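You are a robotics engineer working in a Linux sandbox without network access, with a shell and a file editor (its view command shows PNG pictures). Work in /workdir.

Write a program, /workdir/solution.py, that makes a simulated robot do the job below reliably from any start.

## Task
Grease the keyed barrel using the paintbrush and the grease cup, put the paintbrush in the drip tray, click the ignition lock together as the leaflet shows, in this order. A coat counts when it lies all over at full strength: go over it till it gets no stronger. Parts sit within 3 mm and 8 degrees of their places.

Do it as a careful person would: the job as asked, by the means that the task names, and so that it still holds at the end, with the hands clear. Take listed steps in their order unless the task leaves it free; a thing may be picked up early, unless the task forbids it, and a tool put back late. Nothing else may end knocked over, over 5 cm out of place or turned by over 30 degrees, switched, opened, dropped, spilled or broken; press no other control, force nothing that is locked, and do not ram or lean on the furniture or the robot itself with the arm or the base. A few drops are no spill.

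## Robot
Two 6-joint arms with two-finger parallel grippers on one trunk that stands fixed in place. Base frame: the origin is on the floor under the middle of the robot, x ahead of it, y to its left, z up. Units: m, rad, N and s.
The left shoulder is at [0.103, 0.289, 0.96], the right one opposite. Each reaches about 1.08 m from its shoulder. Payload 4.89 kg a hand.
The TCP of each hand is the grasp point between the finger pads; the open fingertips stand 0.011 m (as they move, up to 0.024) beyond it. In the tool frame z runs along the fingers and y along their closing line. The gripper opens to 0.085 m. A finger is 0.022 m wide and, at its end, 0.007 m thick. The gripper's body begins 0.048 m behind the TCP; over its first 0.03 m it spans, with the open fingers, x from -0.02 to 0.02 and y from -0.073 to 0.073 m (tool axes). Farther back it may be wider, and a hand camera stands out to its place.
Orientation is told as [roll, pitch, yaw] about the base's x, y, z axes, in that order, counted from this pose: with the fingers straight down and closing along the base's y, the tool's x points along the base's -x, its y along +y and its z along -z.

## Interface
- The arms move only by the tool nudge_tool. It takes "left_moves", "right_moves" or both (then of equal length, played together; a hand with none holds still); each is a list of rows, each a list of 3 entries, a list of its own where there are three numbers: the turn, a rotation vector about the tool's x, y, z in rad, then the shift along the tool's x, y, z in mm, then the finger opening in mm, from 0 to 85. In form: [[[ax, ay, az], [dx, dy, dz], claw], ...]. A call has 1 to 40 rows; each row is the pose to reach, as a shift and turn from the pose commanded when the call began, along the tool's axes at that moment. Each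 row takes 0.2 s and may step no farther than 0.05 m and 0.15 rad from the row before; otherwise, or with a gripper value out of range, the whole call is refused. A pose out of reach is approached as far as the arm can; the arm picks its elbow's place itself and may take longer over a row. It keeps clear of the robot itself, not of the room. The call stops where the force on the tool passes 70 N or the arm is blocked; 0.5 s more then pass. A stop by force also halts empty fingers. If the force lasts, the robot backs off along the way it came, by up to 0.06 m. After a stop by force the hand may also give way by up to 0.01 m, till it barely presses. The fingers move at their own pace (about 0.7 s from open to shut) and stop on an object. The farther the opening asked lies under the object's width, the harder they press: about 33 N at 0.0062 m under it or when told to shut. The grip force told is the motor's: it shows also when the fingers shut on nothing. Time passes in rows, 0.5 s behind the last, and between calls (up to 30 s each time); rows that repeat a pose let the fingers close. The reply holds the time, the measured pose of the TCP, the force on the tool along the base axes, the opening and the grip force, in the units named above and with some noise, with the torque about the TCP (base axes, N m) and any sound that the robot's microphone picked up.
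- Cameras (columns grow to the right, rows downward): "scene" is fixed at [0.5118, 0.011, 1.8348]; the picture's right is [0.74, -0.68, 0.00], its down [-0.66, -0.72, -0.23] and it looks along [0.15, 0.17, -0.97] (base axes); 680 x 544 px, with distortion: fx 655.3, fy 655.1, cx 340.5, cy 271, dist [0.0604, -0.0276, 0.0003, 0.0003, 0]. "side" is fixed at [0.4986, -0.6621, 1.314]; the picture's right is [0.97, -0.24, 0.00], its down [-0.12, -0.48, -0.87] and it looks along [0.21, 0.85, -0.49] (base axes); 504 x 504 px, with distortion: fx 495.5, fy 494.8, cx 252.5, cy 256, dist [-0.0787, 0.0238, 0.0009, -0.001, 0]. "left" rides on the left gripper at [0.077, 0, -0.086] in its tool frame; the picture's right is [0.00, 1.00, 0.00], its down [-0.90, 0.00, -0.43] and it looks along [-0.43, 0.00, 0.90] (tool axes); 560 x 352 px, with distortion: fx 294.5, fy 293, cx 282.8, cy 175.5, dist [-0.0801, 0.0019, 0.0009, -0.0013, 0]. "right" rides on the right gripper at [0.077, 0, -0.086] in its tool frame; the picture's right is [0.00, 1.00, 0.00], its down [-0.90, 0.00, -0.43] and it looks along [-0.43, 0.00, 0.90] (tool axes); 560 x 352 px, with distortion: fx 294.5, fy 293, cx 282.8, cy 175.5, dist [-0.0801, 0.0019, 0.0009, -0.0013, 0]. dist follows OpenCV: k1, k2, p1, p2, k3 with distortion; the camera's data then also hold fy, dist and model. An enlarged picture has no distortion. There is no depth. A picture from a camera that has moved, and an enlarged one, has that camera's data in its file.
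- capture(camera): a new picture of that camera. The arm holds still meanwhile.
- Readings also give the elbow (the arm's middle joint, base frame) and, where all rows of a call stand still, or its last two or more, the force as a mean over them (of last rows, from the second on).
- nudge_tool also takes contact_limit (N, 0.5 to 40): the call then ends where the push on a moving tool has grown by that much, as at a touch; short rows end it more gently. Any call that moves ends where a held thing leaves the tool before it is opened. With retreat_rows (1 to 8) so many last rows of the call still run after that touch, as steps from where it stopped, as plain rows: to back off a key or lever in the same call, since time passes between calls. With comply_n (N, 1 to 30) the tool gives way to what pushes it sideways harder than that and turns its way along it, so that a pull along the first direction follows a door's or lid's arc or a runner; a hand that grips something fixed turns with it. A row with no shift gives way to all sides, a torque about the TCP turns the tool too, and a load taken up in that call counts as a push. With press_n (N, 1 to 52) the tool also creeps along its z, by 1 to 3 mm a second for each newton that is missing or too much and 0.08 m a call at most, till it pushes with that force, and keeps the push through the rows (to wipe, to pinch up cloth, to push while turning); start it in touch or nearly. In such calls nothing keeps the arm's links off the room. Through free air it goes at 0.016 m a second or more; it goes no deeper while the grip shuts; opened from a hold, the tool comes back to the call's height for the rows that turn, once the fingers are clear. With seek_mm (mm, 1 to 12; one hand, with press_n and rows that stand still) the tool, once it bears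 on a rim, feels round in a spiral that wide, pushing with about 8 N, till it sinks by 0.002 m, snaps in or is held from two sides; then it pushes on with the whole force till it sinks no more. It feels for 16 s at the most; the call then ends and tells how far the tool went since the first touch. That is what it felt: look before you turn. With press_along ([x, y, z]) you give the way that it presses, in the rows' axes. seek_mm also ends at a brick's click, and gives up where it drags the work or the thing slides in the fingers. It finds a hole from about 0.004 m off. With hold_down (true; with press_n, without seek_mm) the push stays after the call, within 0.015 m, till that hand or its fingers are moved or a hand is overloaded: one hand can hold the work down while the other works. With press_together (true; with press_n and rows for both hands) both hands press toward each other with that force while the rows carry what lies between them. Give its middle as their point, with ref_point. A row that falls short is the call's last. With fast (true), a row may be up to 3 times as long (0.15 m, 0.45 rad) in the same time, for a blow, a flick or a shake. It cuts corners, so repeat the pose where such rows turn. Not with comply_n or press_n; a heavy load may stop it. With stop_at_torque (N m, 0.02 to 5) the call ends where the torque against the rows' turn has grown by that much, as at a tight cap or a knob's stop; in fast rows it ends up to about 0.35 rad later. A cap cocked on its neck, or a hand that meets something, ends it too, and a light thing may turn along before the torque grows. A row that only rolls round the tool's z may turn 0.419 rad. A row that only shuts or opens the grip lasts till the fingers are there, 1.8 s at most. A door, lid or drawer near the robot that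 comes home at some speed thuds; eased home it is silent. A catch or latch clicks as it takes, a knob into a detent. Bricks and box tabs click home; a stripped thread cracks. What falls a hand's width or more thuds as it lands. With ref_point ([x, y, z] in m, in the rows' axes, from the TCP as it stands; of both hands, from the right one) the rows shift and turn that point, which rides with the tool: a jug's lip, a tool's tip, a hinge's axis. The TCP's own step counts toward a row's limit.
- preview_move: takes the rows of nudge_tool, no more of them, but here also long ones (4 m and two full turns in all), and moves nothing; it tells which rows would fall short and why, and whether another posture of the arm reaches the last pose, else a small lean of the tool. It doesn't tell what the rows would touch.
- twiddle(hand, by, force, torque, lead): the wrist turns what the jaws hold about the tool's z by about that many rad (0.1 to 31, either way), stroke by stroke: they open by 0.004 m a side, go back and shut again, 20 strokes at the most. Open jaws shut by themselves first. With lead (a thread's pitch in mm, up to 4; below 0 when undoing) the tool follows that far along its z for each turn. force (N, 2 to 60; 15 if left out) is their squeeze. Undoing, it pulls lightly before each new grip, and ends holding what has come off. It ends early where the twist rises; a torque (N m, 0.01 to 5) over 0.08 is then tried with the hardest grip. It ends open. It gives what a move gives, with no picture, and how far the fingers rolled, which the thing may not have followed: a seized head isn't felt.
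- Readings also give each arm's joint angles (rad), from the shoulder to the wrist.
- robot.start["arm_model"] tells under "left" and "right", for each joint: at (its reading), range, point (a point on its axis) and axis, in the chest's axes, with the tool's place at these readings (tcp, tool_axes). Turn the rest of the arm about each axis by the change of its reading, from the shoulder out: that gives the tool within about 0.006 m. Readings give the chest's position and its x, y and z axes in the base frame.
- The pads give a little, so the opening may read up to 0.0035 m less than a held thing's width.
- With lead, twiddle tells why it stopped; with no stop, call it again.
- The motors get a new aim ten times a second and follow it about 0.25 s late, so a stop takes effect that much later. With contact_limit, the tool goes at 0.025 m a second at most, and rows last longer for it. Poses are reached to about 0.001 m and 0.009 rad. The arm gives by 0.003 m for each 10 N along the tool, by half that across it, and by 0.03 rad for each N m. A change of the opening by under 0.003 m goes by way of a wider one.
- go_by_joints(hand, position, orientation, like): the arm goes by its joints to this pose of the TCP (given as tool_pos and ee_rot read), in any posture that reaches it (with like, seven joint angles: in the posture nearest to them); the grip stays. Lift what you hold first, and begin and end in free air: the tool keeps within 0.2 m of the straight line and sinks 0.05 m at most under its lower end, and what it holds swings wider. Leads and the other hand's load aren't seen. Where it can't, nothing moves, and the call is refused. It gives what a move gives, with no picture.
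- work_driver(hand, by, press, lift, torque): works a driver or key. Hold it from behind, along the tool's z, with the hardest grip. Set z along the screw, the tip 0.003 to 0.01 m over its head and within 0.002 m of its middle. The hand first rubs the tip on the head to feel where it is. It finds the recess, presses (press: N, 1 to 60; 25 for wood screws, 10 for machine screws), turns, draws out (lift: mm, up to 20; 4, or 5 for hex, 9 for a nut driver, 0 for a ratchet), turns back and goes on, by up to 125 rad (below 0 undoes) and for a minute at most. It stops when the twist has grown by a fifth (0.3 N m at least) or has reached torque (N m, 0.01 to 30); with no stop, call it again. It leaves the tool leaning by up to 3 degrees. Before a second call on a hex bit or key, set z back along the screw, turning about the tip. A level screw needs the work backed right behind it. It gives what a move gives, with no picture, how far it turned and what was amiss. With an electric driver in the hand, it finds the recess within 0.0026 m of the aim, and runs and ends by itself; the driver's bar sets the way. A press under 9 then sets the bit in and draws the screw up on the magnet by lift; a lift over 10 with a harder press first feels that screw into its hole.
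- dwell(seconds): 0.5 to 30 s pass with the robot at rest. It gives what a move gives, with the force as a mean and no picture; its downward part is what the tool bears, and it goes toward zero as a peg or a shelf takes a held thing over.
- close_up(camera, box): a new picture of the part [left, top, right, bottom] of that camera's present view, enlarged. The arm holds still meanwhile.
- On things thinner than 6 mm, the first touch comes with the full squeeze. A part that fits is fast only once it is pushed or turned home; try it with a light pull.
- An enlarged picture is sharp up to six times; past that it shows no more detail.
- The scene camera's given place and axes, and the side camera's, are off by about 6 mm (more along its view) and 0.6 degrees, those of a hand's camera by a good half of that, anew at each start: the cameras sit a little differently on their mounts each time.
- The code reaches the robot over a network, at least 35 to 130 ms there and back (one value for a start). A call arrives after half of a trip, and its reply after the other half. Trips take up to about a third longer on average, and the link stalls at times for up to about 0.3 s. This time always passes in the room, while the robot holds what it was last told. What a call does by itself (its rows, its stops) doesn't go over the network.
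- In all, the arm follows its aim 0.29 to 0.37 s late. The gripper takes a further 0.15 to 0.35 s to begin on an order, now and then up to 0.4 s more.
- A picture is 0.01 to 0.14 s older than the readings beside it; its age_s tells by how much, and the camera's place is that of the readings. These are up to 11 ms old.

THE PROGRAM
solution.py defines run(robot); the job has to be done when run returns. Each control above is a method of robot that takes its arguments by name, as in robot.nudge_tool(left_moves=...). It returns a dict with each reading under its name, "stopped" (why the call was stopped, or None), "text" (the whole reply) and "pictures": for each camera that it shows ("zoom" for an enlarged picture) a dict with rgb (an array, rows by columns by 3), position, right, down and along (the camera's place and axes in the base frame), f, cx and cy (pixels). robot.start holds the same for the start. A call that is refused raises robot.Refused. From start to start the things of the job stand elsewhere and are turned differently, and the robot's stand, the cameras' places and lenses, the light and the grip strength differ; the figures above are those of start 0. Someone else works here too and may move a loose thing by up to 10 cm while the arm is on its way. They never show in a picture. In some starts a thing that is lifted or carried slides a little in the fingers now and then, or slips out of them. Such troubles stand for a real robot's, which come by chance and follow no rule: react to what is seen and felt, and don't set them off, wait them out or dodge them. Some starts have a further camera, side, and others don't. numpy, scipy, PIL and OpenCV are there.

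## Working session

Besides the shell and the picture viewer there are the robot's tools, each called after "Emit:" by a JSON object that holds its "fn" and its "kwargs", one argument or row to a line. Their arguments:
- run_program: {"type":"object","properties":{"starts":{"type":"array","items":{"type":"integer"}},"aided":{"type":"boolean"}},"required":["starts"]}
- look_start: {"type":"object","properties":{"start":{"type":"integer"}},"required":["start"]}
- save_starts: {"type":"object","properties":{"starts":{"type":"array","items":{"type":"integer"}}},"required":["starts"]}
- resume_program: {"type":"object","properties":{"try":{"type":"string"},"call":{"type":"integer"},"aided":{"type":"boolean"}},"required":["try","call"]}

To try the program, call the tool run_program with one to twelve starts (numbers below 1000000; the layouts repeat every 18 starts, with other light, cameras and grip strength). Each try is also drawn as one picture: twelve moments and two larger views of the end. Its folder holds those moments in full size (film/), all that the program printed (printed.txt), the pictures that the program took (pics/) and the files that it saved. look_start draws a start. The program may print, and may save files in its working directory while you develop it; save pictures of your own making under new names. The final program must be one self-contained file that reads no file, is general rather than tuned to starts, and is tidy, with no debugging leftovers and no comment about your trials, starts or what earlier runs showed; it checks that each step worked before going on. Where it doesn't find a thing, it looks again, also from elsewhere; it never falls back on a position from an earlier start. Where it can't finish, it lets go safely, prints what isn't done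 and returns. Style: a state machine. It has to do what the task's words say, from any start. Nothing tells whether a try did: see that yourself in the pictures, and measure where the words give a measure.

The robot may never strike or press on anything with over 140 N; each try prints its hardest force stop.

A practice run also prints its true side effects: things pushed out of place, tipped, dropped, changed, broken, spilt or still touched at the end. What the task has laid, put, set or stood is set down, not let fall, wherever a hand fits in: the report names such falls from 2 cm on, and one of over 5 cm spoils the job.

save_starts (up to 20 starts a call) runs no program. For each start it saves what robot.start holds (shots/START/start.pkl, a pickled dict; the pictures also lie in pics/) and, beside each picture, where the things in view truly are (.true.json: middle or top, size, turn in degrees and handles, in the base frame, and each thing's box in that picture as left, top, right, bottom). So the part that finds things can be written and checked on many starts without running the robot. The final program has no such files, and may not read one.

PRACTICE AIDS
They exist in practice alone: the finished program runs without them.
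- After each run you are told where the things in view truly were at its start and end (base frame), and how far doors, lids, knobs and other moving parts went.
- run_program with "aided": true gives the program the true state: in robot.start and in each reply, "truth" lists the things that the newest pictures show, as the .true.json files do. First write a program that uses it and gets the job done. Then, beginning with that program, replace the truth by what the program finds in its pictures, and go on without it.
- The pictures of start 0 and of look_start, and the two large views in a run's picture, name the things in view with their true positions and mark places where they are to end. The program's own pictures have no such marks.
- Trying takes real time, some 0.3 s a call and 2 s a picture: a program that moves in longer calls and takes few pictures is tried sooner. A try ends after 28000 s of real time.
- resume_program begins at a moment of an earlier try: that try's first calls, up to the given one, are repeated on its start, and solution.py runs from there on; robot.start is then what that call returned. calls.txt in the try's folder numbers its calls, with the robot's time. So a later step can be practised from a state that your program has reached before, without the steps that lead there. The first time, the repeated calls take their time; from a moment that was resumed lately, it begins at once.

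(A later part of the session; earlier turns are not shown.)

```bash
cd /workdir; cat src/65_eyes.py src/70_hands.py
```

```text
# ---------------------------------------------------------------- finding things

DEPTH_BIAS = 0.8                # a calibration takes things for this much farther off than they are


def likeliest(scored, count, least=0.06):
    """From pairs of pose and score, the best few poses that score over the least."""
    return [pose for pose, score in sorted(scored, key=lambda entry: -entry[1])[:count] if score > least]


class Eyes:
    """Finds the things with the scene camera and measures them with those of the hands."""

    def __init__(self, rig, bench, pilot):
        self.rig, self.bench, self.pilot = rig, bench, pilot

    def vantage(self, arm, point, yaw, lean=0.0, distance=210):
        """A hand pose for a view of the point from above; the hand leans as far as its reach needs."""
        for lean in np.arange(lean, MOST_LEAN, 4 * DEG):
            axes = hand_axes(arm.heading(point) + yaw * arm.outward, lean, bearing(point - arm.shoulder))
            hand = arm.camera.hand_pose(point, distance, axes)
            hand = shifted(hand, UP * max(0, self.bench.nest[2, 3] + 120 - hand[2, 3]))
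            if arm.reaches(hand):
                return hand
        raise Trouble("a place to look at is out of reach")

    def vantages(self, arm, point, distance, screens):
        """Two hand poses, a quarter turn apart, from which little is hidden round the point."""
        around = point + 9 * np.array([level(angle) for angle in ANY_YAW[::3]])
        pairs = [[self.vantage(arm, point, (yaw + more) * DEG, distance=distance) for more in (0, 90)]
                 for yaw in (-60, -25, -95, 10, -130, 40)]

        def merit(pair):
            seen = sum(in_sight(around, carry(hand @ arm.camera.mount, (0, 0, 0)), screens).mean() for hand in pair)
            return round(2 * seen) if self.pilot.clearance(arm, pair) > 8 else 0

        return max(pairs, key=merit)

    def peer(self, arm, hand, point, half):
        self.pilot.go(arm, hand, WIDE)
        return arm.camera.look(point, half)

    def nearer_arm(self, point):
        return min(self.rig.arms, key=lambda arm: (arm.load is not None, norm(arm.shoulder - point)))

    def find_station(self):
        """The nest's pose, roughly, from the whole scene picture."""
        middle, extent = np.array([750, 50, BENCH_HEIGHT]), np.array([480, 680, 0])
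        ground = overhead([self.rig.scene.look(middle, np.inf)], middle - extent, middle + extent, middle[2] + 8, 0.7)
        tried = [ground.search(STATION, frame(middle, spin(yaw)), 330) for yaw in np.arange(-30, 31, 1.5) * DEG]
        self.bench.nest, score = max(tried, key=lambda entry: entry[1])
        if score < 0.12:
            raise Trouble("the nest is not to be seen")

    def calibrate(self, arm):
        """Finds how the hand's camera sits on its mount, and returns the nest's pose as that hand sees it."""
        nest, views = self.bench.nest, []
        for yaw, lean in ((-65, 0), (0, 28), (65, 0)):
            point = carry(nest, (0, 0, 10))
            view = self.peer(arm, self.vantage(arm, point, yaw * DEG, lean * DEG), point, 62 if views else np.inf)
            if not views:
                nest = fit(NEST, view.search(STATION, nest, 45)[0], [view], stiffness(5, 0.003, 0.03))
                arm.camera.bench_tint = self.bench.bench_tint(view, nest)
                view = arm.camera.look(carry(nest, (0, 0, 10)), 62)
            views.append(view)
        mount, nest, score = calibrate(views, arm.camera.mount, nest)
        if score < 0.25:
            raise Trouble(f"the {arm.side} camera does not make out the nest")
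        arm.camera.mount = shifted(mount, (0, 0, -DEPTH_BIAS))
        return shifted(nest, DEPTH_BIAS * UP)

    def overview(self):
        """The work area from straight above, brought into line with the nest."""
        for arm in self.rig.arms:
            self.pilot.make_way(arm)
        nest = self.bench.nest
        tiles = [self.rig.scene.look(self.bench.at(x, y), 165) for x in (-110, 80) for y in (-190, 40, 270)]
        view = overhead(tiles, nest[:2, 3] - (260, 300), nest[:2, 3] + (260, 440), nest[2, 3] + 10, 1.5)
        seen = fit(STATION, view.search(STATION, nest, 40)[0], [view], stiffness(5, 0.0003, 0.03, 8),
                   (5, 4, 3, 2, 1.5, 1.5))
        view.pose = nest @ inverse(seen) @ view.pose
        return view

    def survey(self):
        """Sees that each loose thing is where it is believed to be, and seeks those that are not; plain ones first."""
        view = self.overview()
        self.bench.find_leaflet(view)
        for thing in self.bench.loose(*self.bench.fitted):
            if view.search(thing.shape, thing.pose, 3, likeness=self.bench.likeness(view, thing))[1] < thing.faintest:
                thing.lose()
        for thing in self.bench.things:
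            if thing.pose is None:
                self.try_places(thing, itertools.islice(self.places(thing, view), 1), thing.sure)
        for thing in 2 * self.bench.things:
            if thing.pose is None:
                self.seek(thing, view)
        if len(self.bench.loose()) < len(self.bench.things):
            raise Trouble("two things cannot be told apart")

    def by_its_band(self, view, thing):
        """The barrel is the one thing with a blue band."""
        band = view.blue_spot(self.bench.nest[2, 3] + 18, self.bench.mask(view, thing))
        return [thing.placed(band, np.eye(3))] if thing is self.bench.barrel and band is not None else []

    def places(self, thing, overview):
        """Poses at which a lost thing may be: where it was, where the overview has its like, then from elsewhere."""
        if overview is None:
            yield thing.last_seen
            overview = self.overview()
        yield from self.by_its_band(overview, thing)
        usual = self.bench.scan(overview, thing, thing.usual)
        yield from likeliest(usual, 3, 0.25)
        if thing.last_seen is not None and thing in self.bench.parts:
            yield thing.last_seen
        yield from likeliest(usual + self.bench.scan(overview, thing, thing.rare), 8)
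        for y in (-170, 0, 170, 340):
            point = self.bench.at(-20, y)
            arm = self.nearer_arm(point)
            view = self.peer(arm, self.vantage(arm, point, 0.0, distance=380), point, np.inf)
            yield from self.by_its_band(view, thing)
            yield from likeliest(self.bench.scan(view, thing, thing.usual + thing.rare), 2)

    def try_places(self, thing, places, least):
        """Inspects place after place till it is sure of the thing, or has tried enough to trust the likeliest."""
        found, tried = [], []
        for guess in places:
            middle = carry(guess, thing.shape.middle)
            if all(norm((middle - other)[:2]) > 12 for other in tried):
                tried.append(middle)
                found += [seen for seen in [self.inspect(thing, guess)] if seen.score > least]
                if any(thing.trust(seen) > thing.sure * (1 if len(tried) < 6 else 0.85) for seen in found):
                    break
        if found:
            best = max(found, key=thing.trust)
            for other in self.bench.clashes(thing, best.pose):
                other.lose()
            thing.pose, thing.score = best.pose, best.score

    def seek(self, thing, overview=None):
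        self.try_places(thing, self.places(thing, overview), 0.66 * thing.sure)
        if thing.pose is None:
            raise Trouble(f"the {thing.name} is not to be found")

    def inspect(self, thing, guess):
        """A sighting of the thing near a guessed pose, from two close views."""
        point = carry(guess, thing.shape.middle)
        arm, screens = self.nearer_arm(point), self.bench.screens(point, thing)
        views = [self.peer(arm, hand, point, min(thing.shape.radius + 16, 130))
                 for hand in self.vantages(arm, point, 210 if thing in self.bench.parts else 300, screens)]
        return self.identify(thing, guess, views, screens, arm.camera.bench_tint)

    def identify(self, thing, guess, views, screens, bench_tint):
        """The thing's likeliest pose in the views; it scores less if it is odd, and 0 if it is something else."""
        shape, point = thing.shape, carry(guess, thing.shape.middle)
        whole, views = views, [self.bench.sifted(view, thing) for view in views]
        prior = stiffness(4, thing.wobble, 0.25, min(4, 75 * thing.wobble))

        def sighting(pose):
            doubt = 0.04 * max(0, self.bench.oddness(thing, pose) - 2.5)
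            seen = Sighting(shape, pose, views, screens, doubt)
            seen.score = min(1.25 * seen.score, Sighting(shape, pose, whole, screens, doubt).score)
            return seen

        def fitted(pose):
            return sighting(fit(shape, pose, views, prior, screens=screens))

        def sightings(attitudes, middle=point, radius=max(16, 0.6 * min(shape.radius, 45))):
            guesses = [thing.placed(middle, attitude) for attitude in attitudes]
            return [sighting(pose) for pose in candidates(shape, guesses, views, radius, prior, screens)]

        def on_its_side():
            attitudes, bands = thing.attitudes((LYING,), 45 * DEG, 4.5), [view.blue_spot(point[2]) for view in views]
            if thing is self.bench.barrel and all(band is not None for band in bands):
                return sightings(attitudes, meeting(views, bands, point), 5)
            return sightings(attitudes)

        def best_pose():
            return thing.right_way_round(max(found, key=lambda seen: seen.evidence).pose, views)

        def in_doubt():
            return max(seen.score for seen in found) < thing.sure + 0.05

        if thing in self.bench.parts:
            found = sightings(thing.attitudes((UPRIGHT, 25 * DEG), 30 * DEG, 9))
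            found += sightings(thing.attitudes((INVERTED,), 30 * DEG, 9))
            found += on_its_side() if in_doubt() else []
            found += sightings(thing.attitudes(ASLANT, 45 * DEG, 8)) if in_doubt() else []
        else:
            found = [fitted(thing.right_way_round(guess, views))]
            found += sightings([found[0].pose[:3, :3]], carry(found[0].pose, shape.middle), 8) if thing.grips else []
        if thing.grips and in_doubt():
            pose = best_pose()
            found += sightings(thing.variants(pose), carry(pose, shape.middle))
        if thing.grips and thing.period:
            pose = best_pose()
            turned = [pose @ frame(R=spin(yaw)) for yaw in np.arange(20 * DEG, thing.period - 15 * DEG, 8 * DEG)]
            found.append(fitted(best_of(shape, turned, views, screens).pose))
        seen = sighting(polish(thing, [best_pose()], whole, prior, screens).pose)
        inside = carry(seen.pose, shape.body)
        colours = np.vstack([tint(view.colours(inside))[view.sees(inside, screens)] for view in views])
        alike = len(colours) and norm((np.median(colours, axis=0) - bench_tint - thing.colour) / thing.spread) < 2.2
        if not alike or any(other.score > seen.score for other in self.bench.clashes(thing, seen.pose)):
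            seen.score = 0.0
        return seen

    def screens(self, point, *without):
        """The hands and the things that may hide something near the point."""
        hands = [(hand_shape(round(arm.opening)), arm.pose) for arm in self.rig.arms
                 if norm(arm.pose[:3, 3] - point) < 320]
        held = [(arm.load.thing.shape, arm.carried) for arm in self.rig.arms
                if arm.load and arm.load.thing not in without]
        return hands + held + self.bench.screens(point, *without)

    def refine(self, thing, views, prior, radius=5, least=0.3):
        """Fits a thing that should be about where it is believed to be; it is lost if it is not."""
        screens = self.screens(thing.middle, thing) + [(shape, self.bench.nest) for shape in FIXTURES]
        slid = views[0].search(thing.shape, thing.pose, radius, screens=screens)[0]
        seen = polish(thing, [thing.pose, slid], views, prior, screens)
        if seen.score < least:
            thing.lose()
            raise Trouble(f"the {thing.name} is no longer where it was")
        thing.pose = seen.pose

    def confirm(self, arm, thing, radius=5, least=0.3):
        """A look at a thing from the hand that is over it; a grazing view only tells that it is still there."""
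        view = arm.camera.look(thing.middle, thing.shape.radius + radius)
        if angle_between(view.eye - thing.middle, UP) > 55 * DEG:
            radius, least = 0, 0.25
        self.refine(thing, [view], stiffness(2, 0.01, 0.05, 0.3), radius, least)

    def watch(self, arm, point):
        """Brings the other hand's camera, if it is idle and has room, to where it sees the point from the side."""
        helper = self.rig.other(arm)
        for distance, side in itertools.product((270, 320, 380), (75, 60, 90, 45, 105, 30, 15)):
            towards = -side * DEG * helper.outward
            hand = helper.camera.hand_pose(point, distance, hand_axes(towards, 35 * DEG, towards))
            free = helper.load is None and helper.reaches(hand) and helper.room(hand, arm) > 25
            if free and self.pilot.clearance(helper, [hand]) > 8:
                self.pilot.go(helper, hand, WIDE)
                return

    def views(self, point, half):
        """Close views of the point from the hands that face it."""
        return [arm.camera.look(point, half) for arm in self.rig.arms if arm.camera.faces(point)]

    def weigh_up(self, arm, views, radius=5, least=0.3):
        """Measures how the load sits in the hand, even if it has slid and swung; tells whether it was seen."""
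        thing, guess, hand = arm.load.thing, arm.carried, arm.pose
        screens = self.screens(carry(guess, thing.shape.middle), thing)

        def seen_near(guesses, reach):
            prior = grip_stiffness(hand, guess, arm.load.grip)
            return polish(thing, [guess, *candidates(thing.shape, guesses, views, reach, prior, screens)],
                          views, prior, screens)

        if not views:
            return False
        seen = seen_near([guess], radius)
        if seen.score < 0.45:
            pads = hand @ frame(15 * UP)
            swung = [pads @ frame(R=turn([0, angle * DEG, 0])) @ inverse(pads) @ guess for angle in range(-72, 73, 4)]
            other = seen_near(swung, 20)
            if other.score > max(0.38, seen.score + 0.08) and other.evidence > seen.evidence:
                seen = other
        if seen.score > least:
            arm.load.seat = inverse(hand) @ seen.pose
        return seen.score > least

    def measure(self, arm, views):
        if not self.weigh_up(arm, views):
            raise Trouble(f"the {arm.load.thing.name} is not seen in the {arm.side} hand")

    def recheck(self, arm, views):
        """For a load whose seat is best known from the grasp: measures it anew only if it has clearly moved."""
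        thing, arm.load.seat = arm.load.thing, arm.load.as_grasped
        unmoved = Sighting(thing.shape, arm.carried, views, self.screens(carry(arm.carried, thing.shape.middle), thing))
        self.weigh_up(arm, views, 8, max(0.45, unmoved.score + 0.2))

# ---------------------------------------------------------------- handling things

DOWN = 3.0      # a part that is this near its place has passed every rim
MOST_SLACK = 2.0


class Hands:
    """Picks things up, sets them down and fits the parts of the lock."""

    def __init__(self, rig, bench, pilot, eyes, planner):
        self.rig, self.bench, self.pilot, self.eyes, self.planner = rig, bench, pilot, eyes, planner

    def grip(self, thing, plan):
        arm, hold = plan.arm, inverse(thing.pose) @ plan.grasp
        thing.letdowns += (thing.middle,)
        self.pilot.go(arm, shifted(plan.grasp, HOVER * way_out(plan.grasp)), plan.grip.span)
        self.eyes.confirm(arm, thing, 0.3 * thing.shape.radius, 0.75 * min(thing.sure, thing.score))
        grasp = thing.pose @ hold
        if norm(grasp[:3, 3] - plan.grasp[:3, 3]) > 9:
            raise Trouble(f"the {thing.name} has moved")
        arm.move(shifted(grasp, HOVER * way_out(grasp)))
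        if not arm.feel(grasp, 4, step=4.0) or norm(arm.pose[:3, 3] - grasp[:3, 3]) < 3:
            arm.settle(grasp)
            arm.set_jaw(0)
        if not -3.5 < arm.opening - plan.grip.width < 1.5:
            self.withdraw(arm, plan.grip)
            thing.lose()
            raise Trouble(f"the {arm.side} hand did not get hold of the {thing.name}")
        missed = carry(inverse(arm.pose), grasp[:3, 3]) * (1, 0, 1)
        arm.load, arm.clicked = Load(thing, shifted(inverse(hold), missed), plan.grip), False
        thing.pose, thing.letdowns = None, ()

    def pick(self, thing, plan):
        self.grip(thing, plan)
        self.rise(plan.arm)

    @staticmethod
    def rise(arm):
        arm.move(shifted(arm.aim, HOVER * way_out(arm.aim)), step=14.0)

    def withdraw(self, arm, grip):
        arm.set_jaw(grip.span)
        self.rise(arm)

    def let_go(self, arm):
        thing, grip = arm.load.thing, arm.load.grip
        thing.pose, thing.clicked, arm.load = arm.carried, thing.snaps and arm.clicked, None
        self.withdraw(arm, grip)

    def hover(self, arm, goal):
        """Brings the load to just over its goal."""
        obstacles, points = self.bench.obstacles(), arm.load.thing.points
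        lift = next((h for h in range(8, 70, 2) if gaps(carry(goal, points) + h * UP, obstacles).min() > 7.5), 70)
        hand = goal @ inverse(arm.load.seat)
        self.pilot.go(arm, shifted(hand, (lift + 12) * UP))
        if arm.feel(shifted(hand, lift * UP), 3, step=4.0):
            arm.move(shifted(arm.aim, 8 * UP))
        return lift

    def line_up(self, arm, goal, lift):
        """Puts the load straight over its goal, and returns the hand's pose at the goal."""
        hand = goal @ inverse(arm.load.seat)
        if self.pilot.clearance(arm, [shifted(hand, lift * UP)]) < -1:
            raise Trouble(f"the {arm.load.thing.name} has shifted in the fingers too far")
        arm.move(shifted(hand, lift * UP), step=10.0)
        arm.settle(shifted(hand, lift * UP))
        return hand

    def put(self, arm, goal):
        """Sets the load down at the goal."""
        thing = arm.load.thing
        lift = self.hover(arm, goal)
        if thing in self.bench.parts:
            point = carry(arm.carried, thing.shape.middle)
            self.eyes.watch(arm, point)
            self.eyes.weigh_up(arm, self.eyes.views(point, thing.shape.radius + 10))
        hand = self.line_up(arm, goal, lift)
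        arm.feel(shifted(hand, -10 * UP), 1.5, step=1.0)
        self.let_go(arm)
        if thing in self.bench.parts:
            thing.lose()
            self.eyes.seek(thing)
        else:
            thing.pose = self.bench.rested(thing, goal, UP)

    def free(self, thing, planner):
        """The planner's way to take the thing; first it is stood up, or rid of its neighbours, if need be."""
        self.planner.slack = 0.0
        for _ in range(7):
            plan = None if self.bench.under_brush(thing) else planner(thing)
            if plan:
                return plan
            moved, plan = self.planner.clearing(thing, planner)
            if plan:
                self.pick(moved, plan)
                self.put(plan.arm, plan.goal)
            elif self.planner.slack == MOST_SLACK:
                break
            self.planner.slack = 0.0 if plan else self.planner.slack + MOST_SLACK / 2
        thing.letdowns += (thing.middle,)
        thing.lose()
        raise Trouble(f"the {thing.name} cannot be taken where it lies")

    def take(self, thing, planner):
        plan = self.free(thing, planner)
        self.pick(thing, plan)
        return plan

    def empty(self):
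        """Sets down what the hands hold: the brush on its rest, a part on a free place unless it has clicked home."""
        for arm in self.rig.arms:
            arm.send([arm.aim] * 3)
            arm.ease()
        for arm in filter(None, map(self.rig.holder_of, self.bench.things)):
            if arm.load.thing.snaps and arm.clicked:
                self.let_go(arm)
            else:
                self.put(arm, self.planner.resting_place(arm))

    def lower(self, arm):
        """Lets go of the load on whatever lies under it."""
        if arm.load:
            arm.feel(shifted(arm.aim, (self.bench.nest[2, 3] - arm.aim[2, 3]) * UP), 3, step=4.0)
            self.let_go(arm)

    def aim_at_mate(self, arm, goal):
        """Measures the held part and the one that is to guide it; returns the goal set onto that."""
        part = arm.load.thing
        point = carry(arm.carried, (0, 0, 0))
        views = self.eyes.views(point, 40)
        self.eyes.measure(arm, views)
        if part.mate is None:
            nest = fit(NEST, self.bench.nest, views, stiffness(1, 0.001, 0.003, 0.3), FINE, self.eyes.screens(point))
            return nest @ inverse(self.bench.nest) @ goal
        mate = self.bench.parts[part.mate]
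        self.eyes.refine(mate, views, stiffness(1, 0.01, 0.03, 0.3), radius=0, least=0.18)
        return frame(np.r_[mate.pose[:2, 3], goal[2, 3]], spin(self.bench.twist(mate)) @ goal[:3, :3])

    def push_home(self, arm, goal, hand):
        """Lowers the held part into its place, pressing as far as need be; tells whether it got there."""
        part = arm.load.thing
        arm.feel(shifted(hand, -3 * UP), 3)
        for force, options in ((20 if part.snaps else 8, {}), (26 if part.snaps else 8, {"seek_mm": 3})):
            if arm.clicked or not part.snaps and arm.carried[2, 3] - goal[2, 3] < DOWN:
                return True
            arm.press(-UP, force, rows=8, **options)
            arm.ease()
            if not arm.clicked:
                self.eyes.measure(arm, self.eyes.views(carry(arm.carried, part.shape.middle), 40))
                if arm.carried[2, 3] - goal[2, 3] < DOWN:
                    return True
        return arm.clicked

    def insert(self, arm, goal):
        part = arm.load.thing
        lift = self.hover(arm, goal)
        self.eyes.watch(arm, carry(arm.carried, (0, 0, 0)))
        for _ in range(3):
            goal = self.aim_at_mate(arm, goal)
            if self.push_home(arm, goal, self.line_up(arm, goal, lift - 4)):
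                break
            arm.move(shifted(arm.aim, (goal[2, 3] + lift - arm.carried[2, 3]) * UP), step=5.0)
        else:
            raise Trouble(f"the {part.name} does not go into its place")
        self.let_go(arm)
        part.pose = goal
        self.eyes.refine(part, self.eyes.views(part.middle, 40), stiffness(2, 0.05, 0.08, 2))

    def thumb(self, part):
        """Presses on the top of a part that stands in its place but has not clicked."""
        arm = self.eyes.nearer_arm(part.middle)
        top = carry(part.pose, part.shape.high[2] * UP)
        hand = frame(top + tip_length(part.thumbs) * UP, hand_axes(arm.heading(top)))
        self.pilot.go(arm, shifted(hand, 12 * UP), part.thumbs)
        arm.clicked = False
        arm.feel(shifted(hand, -4 * UP), 3)
        arm.press(-UP, 32, rows=8)
        arm.ease()
        part.clicked = arm.clicked
        self.rise(arm)
        part.lose()
        self.eyes.seek(part)
```

```bash
cd /workdir; cat src/75_painter.py src/80_job.py; cat tools/dev.py
```

```text
# ---------------------------------------------------------------- greasing

BARREL_RADIUS = 6.5
GREASE_LEVEL = 38.0
WAFERS = 22.5 * DEG         # the two rows of wafers lie this far round from the flats of the key
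STROKE_HEIGHTS = (9.5, 9.5, 9.5, 12, 14.5, 17, 19.5, 22, 24, 26, 26, 26)
STROKE = DEG * np.array([-27, -27, -13, 8, 28, 42, 42])
STEEP = 72 * DEG
SIDES = (1, -1)
COATED, NO_STRONGER = 0.25, 0.06


class Painter:
    """The left hand rolls the barrel to and fro while the right one holds the loaded brush against it."""

    def __init__(self, rig, bench, pilot, eyes):
        self.holder, self.worker = rig.left, rig.right
        self.bench, self.pilot, self.eyes = bench, pilot, eyes
        self.spot = None        # where the brush meets the barrel's axis
        self.charge = 0         # how many more passes the grease on the brush is good for
        self.passes = 0         # how many have been begun
        self.hold = None        # the hold on the barrel for which the next two are known
        self.levels = {}        # the strength of the coat on each side
        self.wanting = SIDES    # the sides that are not known to be at full strength
        self.full = None        # the strength of a side that one more pass made no stronger

    @property
    def heading(self):
        return self.holder.heading(self.spot) + 52 * DEG

    def barrel_hand(self, side, roll=0.0, height=18.0):
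        """The holder's pose that has this side's row of wafers, at this height, towards the brush."""
        barrel = frame(self.spot - height * UP, spin(self.heading + side * np.pi / 2 - WAFERS + roll))
        return barrel @ inverse(self.holder.load.seat)

    def brush_hand(self, tip, heading, steep=0.0):
        """The worker's pose that has the brush's tip at this point."""
        seat, axes = self.worker.load.seat, hand_axes(heading)
        axes = swing(axes @ seat[:3, 2], math.sin(steep) * UP - math.cos(steep) * level(heading)) @ axes
        return frame(tip - axes @ seat[:3, 3], axes)

    def before(self, gap):
        return self.brush_hand(self.spot - (BARREL_RADIUS + gap) * level(self.heading), self.heading)

    def lookout(self):
        """The worker's pose from which its camera sees the barrel past the brush."""
        axes = self.before(0)[:3, :3]
        return frame(self.spot - axes @ (-100, 90, 130), axes)

    def choose_spot(self):
        """Low over free ground, where both hands can reach and have room."""
        grounds = self.bench.free_spots(self.bench.barrel, 8) + [self.bench.at(-80, 20)]
        for self.spot in (ground + height * UP for height in (62, 100) for ground in grounds):
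            stands = [(self.holder, self.barrel_hand(side, roll, max(STROKE_HEIGHTS)))
                      for side in SIDES for roll in STROKE]
            stands += [(self.worker, pose) for pose in (self.before(0), self.before(60), self.lookout())]
            if all(arm.reaches(pose) and self.pilot.clearance(arm, [pose]) > 8 for arm, pose in stands):
                return
        raise Trouble("there is no room to grease the barrel")

    def dip(self):
        cup, worker = self.bench.cup, self.worker
        heading = worker.heading(cup.middle) + 120 * DEG
        self.pilot.go(worker, self.brush_hand(carry(cup.pose, (0, 0, 85)) + 105 * level(heading), heading, STEEP))
        self.eyes.confirm(worker, cup, 15)
        surface = self.brush_hand(carry(cup.pose, (0, 0, GREASE_LEVEL)), heading, STEEP)
        self.pilot.go(worker, shifted(surface, 32 * UP))
        touched = worker.feel(shifted(surface, 8 * UP), 2, step=4.0) or worker.feel(shifted(surface, -12 * UP), 1.5, 1.0)
        depth = surface[2, 3] - worker.pose[2, 3]
        worker.move(shifted(worker.aim, (32 + depth) * UP), step=10.0)
        if not touched or depth < -10:
            raise Trouble("the brush did not reach the grease")
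        self.charge = 2

    def check_holds(self):
        for arm in (self.holder, self.worker):
            if arm.load.swung > 10 * DEG:
                raise Trouble(f"the {arm.load.thing.name} has swung in the fingers")

    def brush_on(self, side):
        holder, worker = self.holder, self.worker
        self.pilot.go(holder, self.barrel_hand(side))
        self.pilot.go(worker, self.before(60))
        worker.move(self.before(15), self.before(15))
        views = self.eyes.views(self.spot - 20 * level(self.heading), 45)
        self.eyes.measure(holder, views)
        self.eyes.recheck(worker, views)
        self.check_holds()
        holder.move(self.barrel_hand(side, STROKE[0], STROKE_HEIGHTS[0]))
        worker.move(self.before(4))
        worker.settle(self.before(4))
        worker.press(level(self.heading), 1, rows=40)
        worker.press(level(self.heading), 1, rows=10, hold_down=True)
        touching = (worker.pose - self.before(0))[:3, 3] @ level(self.heading) < 9
        if touching:
            self.charge, self.passes = self.charge - 1, self.passes + 1
            holder.play([self.barrel_hand(side, roll, height) for count, height in enumerate(STROKE_HEIGHTS)
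                         for roll in STROKE[::(-1) ** count][2:]], fast=True)
        worker.aim = worker.pose
        worker.move(self.before(60))
        if not touching:
            raise Trouble("the brush missed the barrel")

    def strength(self, side):
        """How much more amber than the bare metal the coat is, piece by piece over one row of wafers."""
        holder, worker = self.holder, self.worker
        self.pilot.go(worker, self.lookout())
        facing = wrap(bearing(self.spot - carry(worker.pose, worker.camera.mount[:3, 3])) - self.heading)
        self.pilot.go(holder, self.barrel_hand(side, facing))
        self.eyes.measure(holder, self.eyes.views(self.spot + 8 * UP, 36))
        self.check_holds()
        view = worker.camera.look(self.spot, 18)

        def amber(angle, half):
            across, along = np.meshgrid(np.linspace(-half, half, 16), np.linspace(7.6, 26.2, 90))
            points = np.dstack([np.full_like(along, BARREL_RADIUS + 0.2), across, along]) @ spin(angle).T
            rgb = view.colours(carry(holder.carried, points)).reshape(6, 15, 2, 8, 3).mean(axis=(1, 3))
            return (rgb[..., 0] - rgb[..., 2]) / (rgb.mean(axis=-1) + 1)

        row = side * np.pi / 2 + WAFERS
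        return amber(row, 2.8) - np.median(amber(row - 58 * DEG, 1.0))

    def as_strong(self, coat, other, margin):
        """Whether a coat is all over and nowhere weaker than another; after many passes its mean will do."""
        everywhere = coat.min() > COATED and np.max(other - coat) < margin
        return np.mean(other - coat) < 0.03 and (everywhere or self.passes > 12 and np.median(coat) > COATED)

    def take_up_place(self):
        """In a new hold it is not known which side of the barrel is which, so both are looked at."""
        self.choose_spot()
        self.pilot.go(self.holder, self.barrel_hand(SIDES[0]))
        self.levels = {side: self.strength(side) if self.passes else np.zeros((6, 2)) for side in SIDES}
        self.wanting = [side for side, coat in self.levels.items()
                        if self.full is None or not self.as_strong(coat, self.full, 1.7 * NO_STRONGER)]
        self.hold = self.holder.load

    def coat(self):
        """Goes over the weaker side once more, and sees whether that has made it any stronger."""
        if self.hold is not self.holder.load:
            self.take_up_place()
        if not self.wanting:
            return
        side = min(self.wanting, key=lambda side: self.levels[side].mean())
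        if not self.charge:
            self.dip()
        self.brush_on(side)
        before, self.levels[side] = self.levels[side], self.strength(side)
        if self.as_strong(before, self.levels[side], NO_STRONGER):
            self.full = before
            self.wanting.remove(side)
        if self.wanting and self.passes % 8 == 0:
            raise Trouble("the coat does not come to full strength with this hold")

# ---------------------------------------------------------------- the job

class State(Enum):
    ORIENT = auto()
    SURVEY = auto()
    TAKE_BRUSH = auto()
    TAKE_BARREL = auto()
    GREASE = auto()
    STOW_BRUSH = auto()
    STAND_BARREL = auto()
    FIT_PART = auto()
    RECOVER = auto()
    GIVE_UP = auto()
    DONE = auto()


class Job:
    """The state machine: each state is a method that returns the next state."""
    MOST_TROUBLES, MOST_SECONDS = 40, 5000

    def __init__(self, robot):
        self.rig, self.bench = Rig(robot), Bench()
        self.pilot, self.planner = Pilot(self.rig, self.bench), Planner(self.rig, self.bench)
        self.eyes = Eyes(self.rig, self.bench, self.pilot)
        self.hands = Hands(self.rig, self.bench, self.pilot, self.eyes, self.planner)
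        self.painter = Painter(self.rig, self.bench, self.pilot, self.eyes)
        self.oriented, self.troubles = False, 0

    @property
    def greased(self):
        return not self.painter.wanting

    def run(self):
        state = State.ORIENT
        while state is not State.DONE:
            print(f"{self.rig.readings['time']:5.0f} s  {state.name}")
            try:
                state = getattr(self, state.name.lower())()
            except Exception as trouble:
                print("trouble:", trouble)
                self.troubles += 1
                hopeless = self.troubles > self.MOST_TROUBLES or self.rig.readings["time"] > self.MOST_SECONDS
                state = State.GIVE_UP if hopeless else State.RECOVER
        print("not done: " + "; ".join(self.undone()) if self.undone() else "the job is done")

    def undone(self):
        steps = [("greasing the barrel", self.greased), ("the brush in the drip tray", self.bench.brush_in_tray())]
        steps += [(f"fitting the {part.name}", self.bench.holds(part)) for part in self.bench.parts]
        return [step for step, done in steps if not done]

    def orient(self):
        for arm in self.rig.arms:
            arm.move(arm.rest)
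        self.eyes.find_station()
        seen = []
        for arm in self.rig.arms:
            self.bench.nest = self.eyes.calibrate(arm)
            seen.append(self.bench.nest)
        self.bench.nest = nudged(seen[0], difference(seen[1], seen[0]) / 2)
        self.oriented = True
        return State.SURVEY

    def survey(self):
        self.eyes.survey()
        self.bench.fitted = list(itertools.takewhile(lambda p: p.clicked or self.bench.seated(p), self.bench.fitted))
        if not self.greased or not self.bench.brush_in_tray():
            return State.TAKE_BRUSH
        return State.DONE if self.bench.fitted == self.bench.parts else State.FIT_PART

    def take_brush(self):
        if self.greased:
            self.hands.take(self.bench.brush, self.planner.to_tray)
            return State.STOW_BRUSH
        self.hands.free(self.bench.barrel, self.planner.to_hold)
        self.hands.take(self.bench.brush, self.planner.to_paint)
        if not self.painter.charge:
            self.painter.dip()
        return State.TAKE_BARREL

    def take_barrel(self):
        self.hands.take(self.bench.barrel, self.planner.to_hold)
        return State.GREASE

    def grease(self):
        self.painter.coat()
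        return State.STOW_BRUSH if self.greased else State.GREASE

    def stow_brush(self):
        arm = self.rig.holder_of(self.bench.brush)
        self.hands.put(arm, self.planner.goal_for(arm, self.planner.tray_goals()))
        return State.STAND_BARREL

    def stand_barrel(self):
        arm = self.rig.holder_of(self.bench.barrel)
        if arm:
            self.hands.put(arm, self.planner.resting_place(arm))
        return State.SURVEY

    def fit_part(self):
        part = self.bench.parts[len(self.bench.fitted)]
        if not part.clicked and not self.bench.seated(part, 3.0 if part.snaps else 1.8):
            plan = self.hands.take(part, self.planner.to_seat)
            self.hands.insert(plan.arm, plan.goal)
        if part.snaps and not part.clicked and self.bench.seated(part, 3.0):
            self.hands.thumb(part)
        if not part.clicked and not self.bench.seated(part, 0.8 if part.snaps else 1.8):
            raise Trouble(f"the {part.name} does not sit right")
        self.bench.fitted.append(part)
        return State.SURVEY

    def recover(self):
        if not self.oriented:
            return State.ORIENT
        self.hands.empty()
        return State.SURVEY

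    def give_up(self):
        if self.oriented:
            with suppress(Exception):
                self.hands.empty()
            for arm, step in itertools.product(self.rig.arms, (self.hands.lower, self.pilot.make_way)):
                with suppress(Exception):
                    step(arm)
        return State.DONE


def run(robot):
    Job(robot).run()

# ======== dev layer
import re,time as _t,traceback,pickle,builtins
np.set_printoptions(precision=1,suppress=True,linewidth=200)
class D: truth={}; handled={}; rec=[]; job=None; n=0; t0=_t.process_time(); f=open('log.txt','w'); brief=[]
def now(): return f"{D.job.rig.readings['time']:6.1f} #{D.n:<4d}" if D.job else ''
def log(*a): builtins.print(now(),*a,file=D.f,flush=True)
def print(*a):
    log(*a); t=' '.join(map(str,a))
    if t.startswith('trouble'):
        if not isinstance(a[1],Trouble): log(traceback.format_exc()); t='EXC '+repr(a[1])
        D.brief.append(now()+t[:90])
    elif 'done' in t: D.brief.append(now()+t)
_call=Rig.call
def call(s,name,**kw):
    if s.readings['time']>globals().get('LIMIT',3200): raise KeyboardInterrupt
    r=_call(s,name,**kw); D.n+=1
    for t in r.get('truth') or []:
        o=D.truth.get(t['name']); D.truth[t['name']]=t; k=lambda t:1000*np.array(t.get('centre') or t['top'])
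        if o and norm((k(o)-k(t))[:2])>3 and not any(a.load and a.load.thing.name==t['name'] for a in s.arms) and D.n-D.handled.get(t['name'],-99)>8: log('    MOVED',t['name'],k(o),k(t),o.get('yaw'),t.get('yaw'),t.get('tilt'))
    D.handled.update({a.load.thing.name:D.n for a in s.arms if a.load})
    extra=[l for l in r['text'].split('\n') if l and not re.match(r'(left_|right_|chest|time|truth|picture|left joints|right joints)',l)]
    if name!='close_up' and (r['stopped'] or extra): log('    ~',[e[:110] for e in extra])
    return r
Rig.call=call
def rel(p): return p-D.job.bench.nest[:3,3]
def pd(T): return f"{rel(T[:3,3])} t{tilt_of(T)/DEG:.0f} y{bearing(T[:3,0])/DEG:.0f}"
def err(th,T):
    t=D.truth.get(th.name)
    if not t or 'centre' not in t: return ''
    return f"| err{carry(T,th.shape.middle)-1000*np.array(t['centre'])} Tt{t.get('tilt')} Ty{t.get('yaw')}"
def snap(tag,views,items,**more):
    D.rec.append(dict(n=D.n,tag=tag,pose=items[0][1],truth=dict(D.truth),nest=D.job.bench.nest,arms=[(a.pose,a.opening) for a in D.job.rig.arms],known={t.name:t.pose for t in D.job.bench.things},**more,
        views=[dict(jpg=cv2.imencode('.jpg',v.rgb.astype(np.uint8),[1,95])[1],pose=v.pose,f=v.f,cx=v.centre[0],cy=v.centre[1],distance=v.distance) for v in views]))
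    ims=[]
    for v in views:
        im=cv2.resize(v.rgb.astype(np.uint8),None,fx=1.25,fy=1.25,interpolation=cv2.INTER_CUBIC)
        for (sh,T,sc),col in zip(items,((255,0,0),(0,255,0),(0,255,255))):
            for u in (v.project(v.edges(sh,T,sc)[0])+.5)*1.25-.5: cv2.circle(im,(int(u[0]*8),int(u[1]*8)),7,col,-1,cv2.LINE_AA,3)
        ims.append(cv2.resize(im,(700,438)))
    cv2.imwrite(f'v{D.n:04d}_{tag}.jpg',np.hstack(ims)[...,::-1],[1,80])
def hook(cls,name,after=None,before=None):
    f=getattr(cls,name); static=isinstance(cls.__dict__[name],staticmethod)
    def g(*a,**k):
        if before: before(*a,**k)
        r=f(*a,**k)
        if after: after(r,*a,**k)
        return r
    setattr(cls,name,staticmethod(g) if static else g)
_S=Sighting.__init__
def S(s,shape,pose,views,screens,doubt=0.0): _S(s,shape,pose,views,screens,doubt); s.a=(shape,views,screens)
Sighting.__init__=S
_polish=polish
def polish(*a): D.seen=_polish(*a); D.seens=(getattr(D,'seens',[])+[D.seen])[-2:]; return D.seen
def a_inspect(r,s,th,g): log('  inspect',th.name,pd(r.pose),f's{r.score:.2f} raw{D.seen.score:.2f} guess{rel(carry(g,th.shape.middle))}',err(th,r.pose)); snap('ins_'+th.name[-4:].strip(),r.a[1],[(th.shape,r.pose,r.a[2])],guess=g)
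hook(Eyes,'inspect',a_inspect)
_refine=Eyes.refine
def refine(s,th,views,*a,**k):
    p=th.pose
    try: _refine(s,th,views,*a,**k)
    finally:
        b=D.seen; d=difference(b.pose,p)
        log('  refine',th.name,pd(b.pose),f's{b.score:.2f} d{d[:3]}{d[3:]/DEG}',err(th,b.pose)); snap('ref_'+th.name[-4:].strip(),views,[(th.shape,b.pose,b.a[2])],guess=p)
Eyes.refine=refine
_weigh=Eyes.weigh_up
def weigh(s,arm,views,*a,**k):
    p=arm.load.seat; th=arm.load.thing; g=arm.carried
    if not views: log('  weigh: no views'); return False
    try: return _weigh(s,arm,views,*a,**k)
    finally:
        b=min(D.seens,key=lambda x:np.abs(x.pose-arm.carried).sum()); d=difference(inverse(arm.pose)@b.pose,p)
        log('  weigh',th.name,pd(b.pose),f's{b.score:.2f} v{len(views)} tool d{d[:3]}{d[3:]/DEG}',err(th,b.pose)); snap('wei_'+th.name[-4:].strip(),views,[(th.shape,b.pose,b.a[2])],guess=g,side=arm.side)
Eyes.weigh_up=weigh
hook(Eyes,'calibrate',lambda r,s,arm:log('  cal',arm.side,r[:3,3],f'{bearing(r[:3,0])/DEG:.2f}',(r[:3,3]-1000*np.array(D.truth['paintbrush']['centre'])-[124.95,76.9,-25]) if 'paintbrush' in D.truth else ''))
def b_grip(s,th,p):
    h=inverse(th.pose)@p.grasp; log('  grip',th.name,p.arm.side,f'c{p.cost:.1f} w{p.grip.width} a{angle_between(h[:3,2],-UP)/DEG:.0f} z{carry(h,[0,0,tip_length(p.grip.width)])[2]:.0f} lean{angle_between(p.grasp[:3,2],-UP)/DEG:.0f} goal',pd(p.goal))
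hook(Hands,'grip',lambda r,s,th,p:log(f'  gripped w={p.arm.opening:.1f} f={float(p.arm.reading("gripper_force")):.0f}'),b_grip)
def foot(arm): return f"{pd(arm.carried) if arm.load else rel(arm.pose[:3,3])} F{arm.reading('ft_force')}"
hook(Arm,'feel',lambda r,arm,goal,*a,**k:log('   feel',arm.side,'touched' if r else 'free',foot(arm),'left',goal[:3,3]-arm.pose[:3,3]) if r or arm.load else None)
hook(Arm,'press',lambda r,arm,way,f,*a,**k:log('   press',f,k,foot(arm)))
hook(Hands,'line_up',lambda r,s,arm,goal,lift:log('   lined up',pd(arm.carried),'goal',pd(goal)))
_search=View.search
def search(s,shape,pose,radius,*a,**k):
    r=_search(s,shape,pose,radius,*a,**k)
    if radius==3 and 'likeness' in k: D.scores.append(round(r[1],2))
    return r
View.search=search
D.scores=[]
def a_survey(r,s):
    if D.scores: log('  scores',D.scores)
    D.scores=[]
hook(Eyes,'survey',a_survey)
def a_over(v,s):
    cv2.imwrite(f'v{D.n:04d}_over.jpg',v.rgb.astype(np.uint8)[...,::-1],[1,92]); D.rec.append(dict(n=D.n,tag='over',truth=dict(D.truth),nest=s.bench.nest,known={t.name:t.pose for t in s.bench.things},views=[dict(jpg=cv2.imencode('.jpg',v.rgb.astype(np.uint8),[1,95])[1],pose=v.pose,f=v.f,cx=v.centre[0],cy=v.centre[1],distance=v.distance)]))
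hook(Eyes,'overview',a_over)
_look=Camera.look
def look(s,*a): D.view=_look(s,*a); return D.view
Camera.look=look
def a_strength(r,s,side): log('  strength',side,np.round(100*r).astype(int).T.tolist()); snap(f'coat{side}',[D.view],[(Shape([Block((6.6,6.7),(-2.8,2.8),(7.6,26.2),0.01,axis=0)]),s.holder.carried@frame(R=spin(side*np.pi/2+WAFERS)),())],barrel=s.holder.carried)
hook(Painter,'strength',a_strength)
hook(Arm,'ease',lambda r,arm:log('   eased',foot(arm)))
hook(Hands,'withdraw',None,lambda s,arm,w:log('   let go',arm.side,f'w={arm.opening:.1f}'))
hook(Painter,'choose_spot',lambda r,s:log('  spot',rel(s.spot)))
hook(Pilot,'make_way',None,lambda s,arm:log('   make way',arm.side) if arm.load else None)
def run(robot):
    D.truth={t['name']:t for t in robot.start.get('truth') or []}
    job=D.job=Job(robot); job.MOST_TROUBLES=globals().get('TROUBLES',20)
    try:
        if 'setup' in globals(): setup(job)
        job.run()
    except KeyboardInterrupt: D.brief.append('TIME LIMIT')
    except Exception: log(traceback.format_exc()); D.brief.append('CRASH')
    pickle.dump(D.rec,open('rec.pkl','wb'))
    builtins.print('\n'.join(D.brief),f'cpu {_t.process_time()-D.t0:.0f}s calls {D.n}')
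```

```bash
cd /workdir; ls data/r32 | head -40; grep -h -A2 -E "spot|press 1 \{'rows': 10" data/r32/*73*/log.txt 2>/dev/null | head -30; grep -h -E "feel right touched" data/r32/*/log.txt | grep -E "t1[0-9] |t2[0-9] " | head -30; cat tools/recs.py; cat tmp/t78.py; cat tmp/t82.py
```

```text
calls73.txt
calls75.txt
calls76.txt
calls77.txt
calls78.txt
calls79.txt
calls81.txt
calls82.txt
calls83.txt
calls84.txt
calls85.txt
calls89.txt
log73.txt
log75.txt
log76.txt
log77.txt
log78.txt
log79.txt
log81.txt
log82.txt
log83.txt
log84.txt
log85.txt
log89.txt
rec73.pkl
rec75.pkl
rec76.pkl
rec77.pkl
rec78.pkl
rec79.pkl
rec81.pkl
rec82.pkl
rec83.pkl
rec84.pkl
rec85.pkl
rec89.pkl
import sys,pickle,glob,time,types
for _f in sorted(glob.glob('/workdir/src/*.py')): exec(compile(open(_f).read(),_f,'exec'))
np.set_printoptions(precision=1,suppress=True,linewidth=200)
def views(r): return [View(dict(rgb=cv2.imdecode(v['jpg'],1),f=v['f'],cx=v['cx'],cy=v['cy']),v['pose'],v['distance']) for v in r['views']]
def recs(tags,runs='r2[6-9]',only=None):
    for f in sorted(glob.glob(f'/workdir/data/{runs}/rec*.pkl')):
        name=f.split('/')[-2]+'/'+f.split('rec')[-1][:-4]
        if only and name not in only: continue
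        for r in pickle.load(open(f,'rb')):
            if any(r['tag'].startswith(t) for t in tags): yield name,r
def world(r):
    b=Bench(); b.nest=r['nest']
    for t in b.things: t.pose=r['known'][t.name]
    for p in b.parts:
        if b.seated(p): b.fitted.append(p)
        else: break
    arms=[types.SimpleNamespace(pose=p,opening=o,load=None) for p,o in r.get('arms',[])]
    th=next((t for t in b.things if t.name[-4:].strip()==r['tag'][4:]),None)
    return b,Eyes(types.SimpleNamespace(arms=arms),b,None),th
def terr(r,th,T):
    t=r['truth'].get(th.name)
    return carry(T,th.shape.middle)-1000*np.array(t['centre']) if t and 'centre' in t else np.full(3,np.nan)
def draw(vs,items,path):
    ims=[]
    for v in vs:
        im=cv2.resize(v.rgb.astype(np.uint8),None,fx=1.25,fy=1.25,interpolation=cv2.INTER_CUBIC)
        for (sh,T,sc),col in zip(items,((255,0,0),(0,255,0),(0,255,255))):
            for u in (v.project(v.edges(sh,T,sc)[0])+.5)*1.25-.5: cv2.circle(im,(int(u[0]*8),int(u[1]*8)),7,col,-1,cv2.LINE_AA,3)
        ims.append(cv2.resize(im,(700,438)))
    im=np.hstack(ims)[...,::-1]
    if path: cv2.imwrite(path,im)
    return im
exec(open("/workdir/tools/recs.py").read())
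cv2.setNumThreads(1)
I=pickle.load(open('/workdir/data/ins.pkl','rb')); seen={}; sel=[]
for c in I:
    r=c['r']; g=carry(r['guess'],(0,0,0))-r['nest'][:3,3]; t=c['tilt'] or 0; ok=c['off']<22
    if ok and t<8 and not (c['name'] in('r31/57','r31/63','r31/65') ): continue
    if ok and c['thing']=='keyed barrel' and c['name'][:3]!='r30': continue
    if ok and t<40 and c['name'][:3] in ('r28','r29'): continue
    k=(c['name'] if ok else c['name'][:3],c['thing'],ok,tuple(((c['true'] if ok else g)[:2]/(10 if ok else 60)).round()))
    seen[k]=seen.get(k,0)+1
    if seen[k]>(2 if ok and t>40 else 1): continue
    sel.append(c)
part=int(sys.argv[1]); kind=sys.argv[2]; only=sys.argv[3:]
sel=[c for c in sel if (c['off']<22)==(kind=='true') and (not only or c['name'] in only or c['thing'][-4:].strip() in only)]
print(len(sel))
for c in sel[part::2]:
    r=c['r']; b,E,th=world(r); vs=views(r); g=r['guess']; th.pose=None; t0=time.time()
    sc=b.screens(carry(g,th.shape.middle),th)
    s=E.identify(th,g,vs,sc,np.array([4.6,-0.16,-0.1])); sv=[b.sifted(v,th) for v in vs]
    sco=lambda p,V:Sighting(th.shape,p,V,sc,0.04*max(0,b.oddness(th,p)-2.5)).score
    m=lambda p:carry(p,th.shape.middle)
    print(th.name[-4:],c['name'],r['n'],m(s.pose)-b.nest[:3,3],f"old e{norm(m(r['pose'])-c['true']):.0f} t{tilt_of(r['pose'])/DEG:.0f} s{sco(r['pose'],vs):.2f} | new e{norm(m(s.pose)-c['true']):.0f} t{tilt_of(s.pose)/DEG:.0f} s{sco(s.pose,sv):.2f} raw{sco(s.pose,vs):.2f} | Tt{c['tilt']} {time.time()-t0:.0f}s",flush=True)
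exec(open("/workdir/tools/recs.py").read())
for name,r in recs(['ins_sing'],'r32',['r32/82']):
    if r['n']!=601: continue
    b,E,th=world(r); vs=views(r); sv=[b.sifted(v,th) for v in vs]; true=b.at(-149,107,19)
    t0=time.time()
    L=[]
    for a in th.attitudes((LYING,100*DEG,110*DEG),45*DEG,4.5):
        g=th.placed(true,a); res=[v.search(HOUSING,g,12,1.5) for v in vs]; rs=[v.search(HOUSING,g,12,1.5) for v in sv]
        L.append((sum(x[1] for x in res),[round(x[1],2) for x in res+rs],g,meeting(vs,[carry(p,HOUSING.middle) for p,_ in res],true)))
    L.sort(key=lambda e:-e[0]); print(time.time()-t0)
    for s,x,g,m in L[:12]:
        p=fit(HOUSING,th.placed(m,g[:3,:3]),vs,stiffness(4,.25,.25,4))
        print(x,f't{tilt_of(g)/DEG:.0f} h{bearing(g[:3,2])/DEG:.0f} lug{g[2,1]:.2f}',m-true,f'-> t{tilt_of(p)/DEG:.0f} h{bearing(p[:3,2])/DEG:.0f} {Sighting(HOUSING,p,vs,()).score:.2f} {Sighting(HOUSING,p,sv,()).score:.2f}')
    best=max((fit(HOUSING,th.placed(m,g[:3,:3]),vs,stiffness(4,.25,.25,4)) for s,x,g,m in L[:12]),key=lambda p:Sighting(HOUSING,p,vs,()).score)
    a=draw(vs,[(HOUSING,best,())],None)
    for v in sv: v.rgb=v.rgb*(0.4+0.6*v.counted[...,None])
    c=draw(sv,[],None)
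    g=[cv2.resize(np.uint8(np.clip(255*np.linalg.norm(v.grain(v.shrink_for(HOUSING)),axis=2),0,255)),(700,438)) for v in vs]
    cv2.imwrite('tmp/o.jpg',np.vstack([a,c,cv2.cvtColor(np.hstack(g),cv2.COLOR_GRAY2BGR)]))grep: data/r32/*/log.txt: No such file or directory
```

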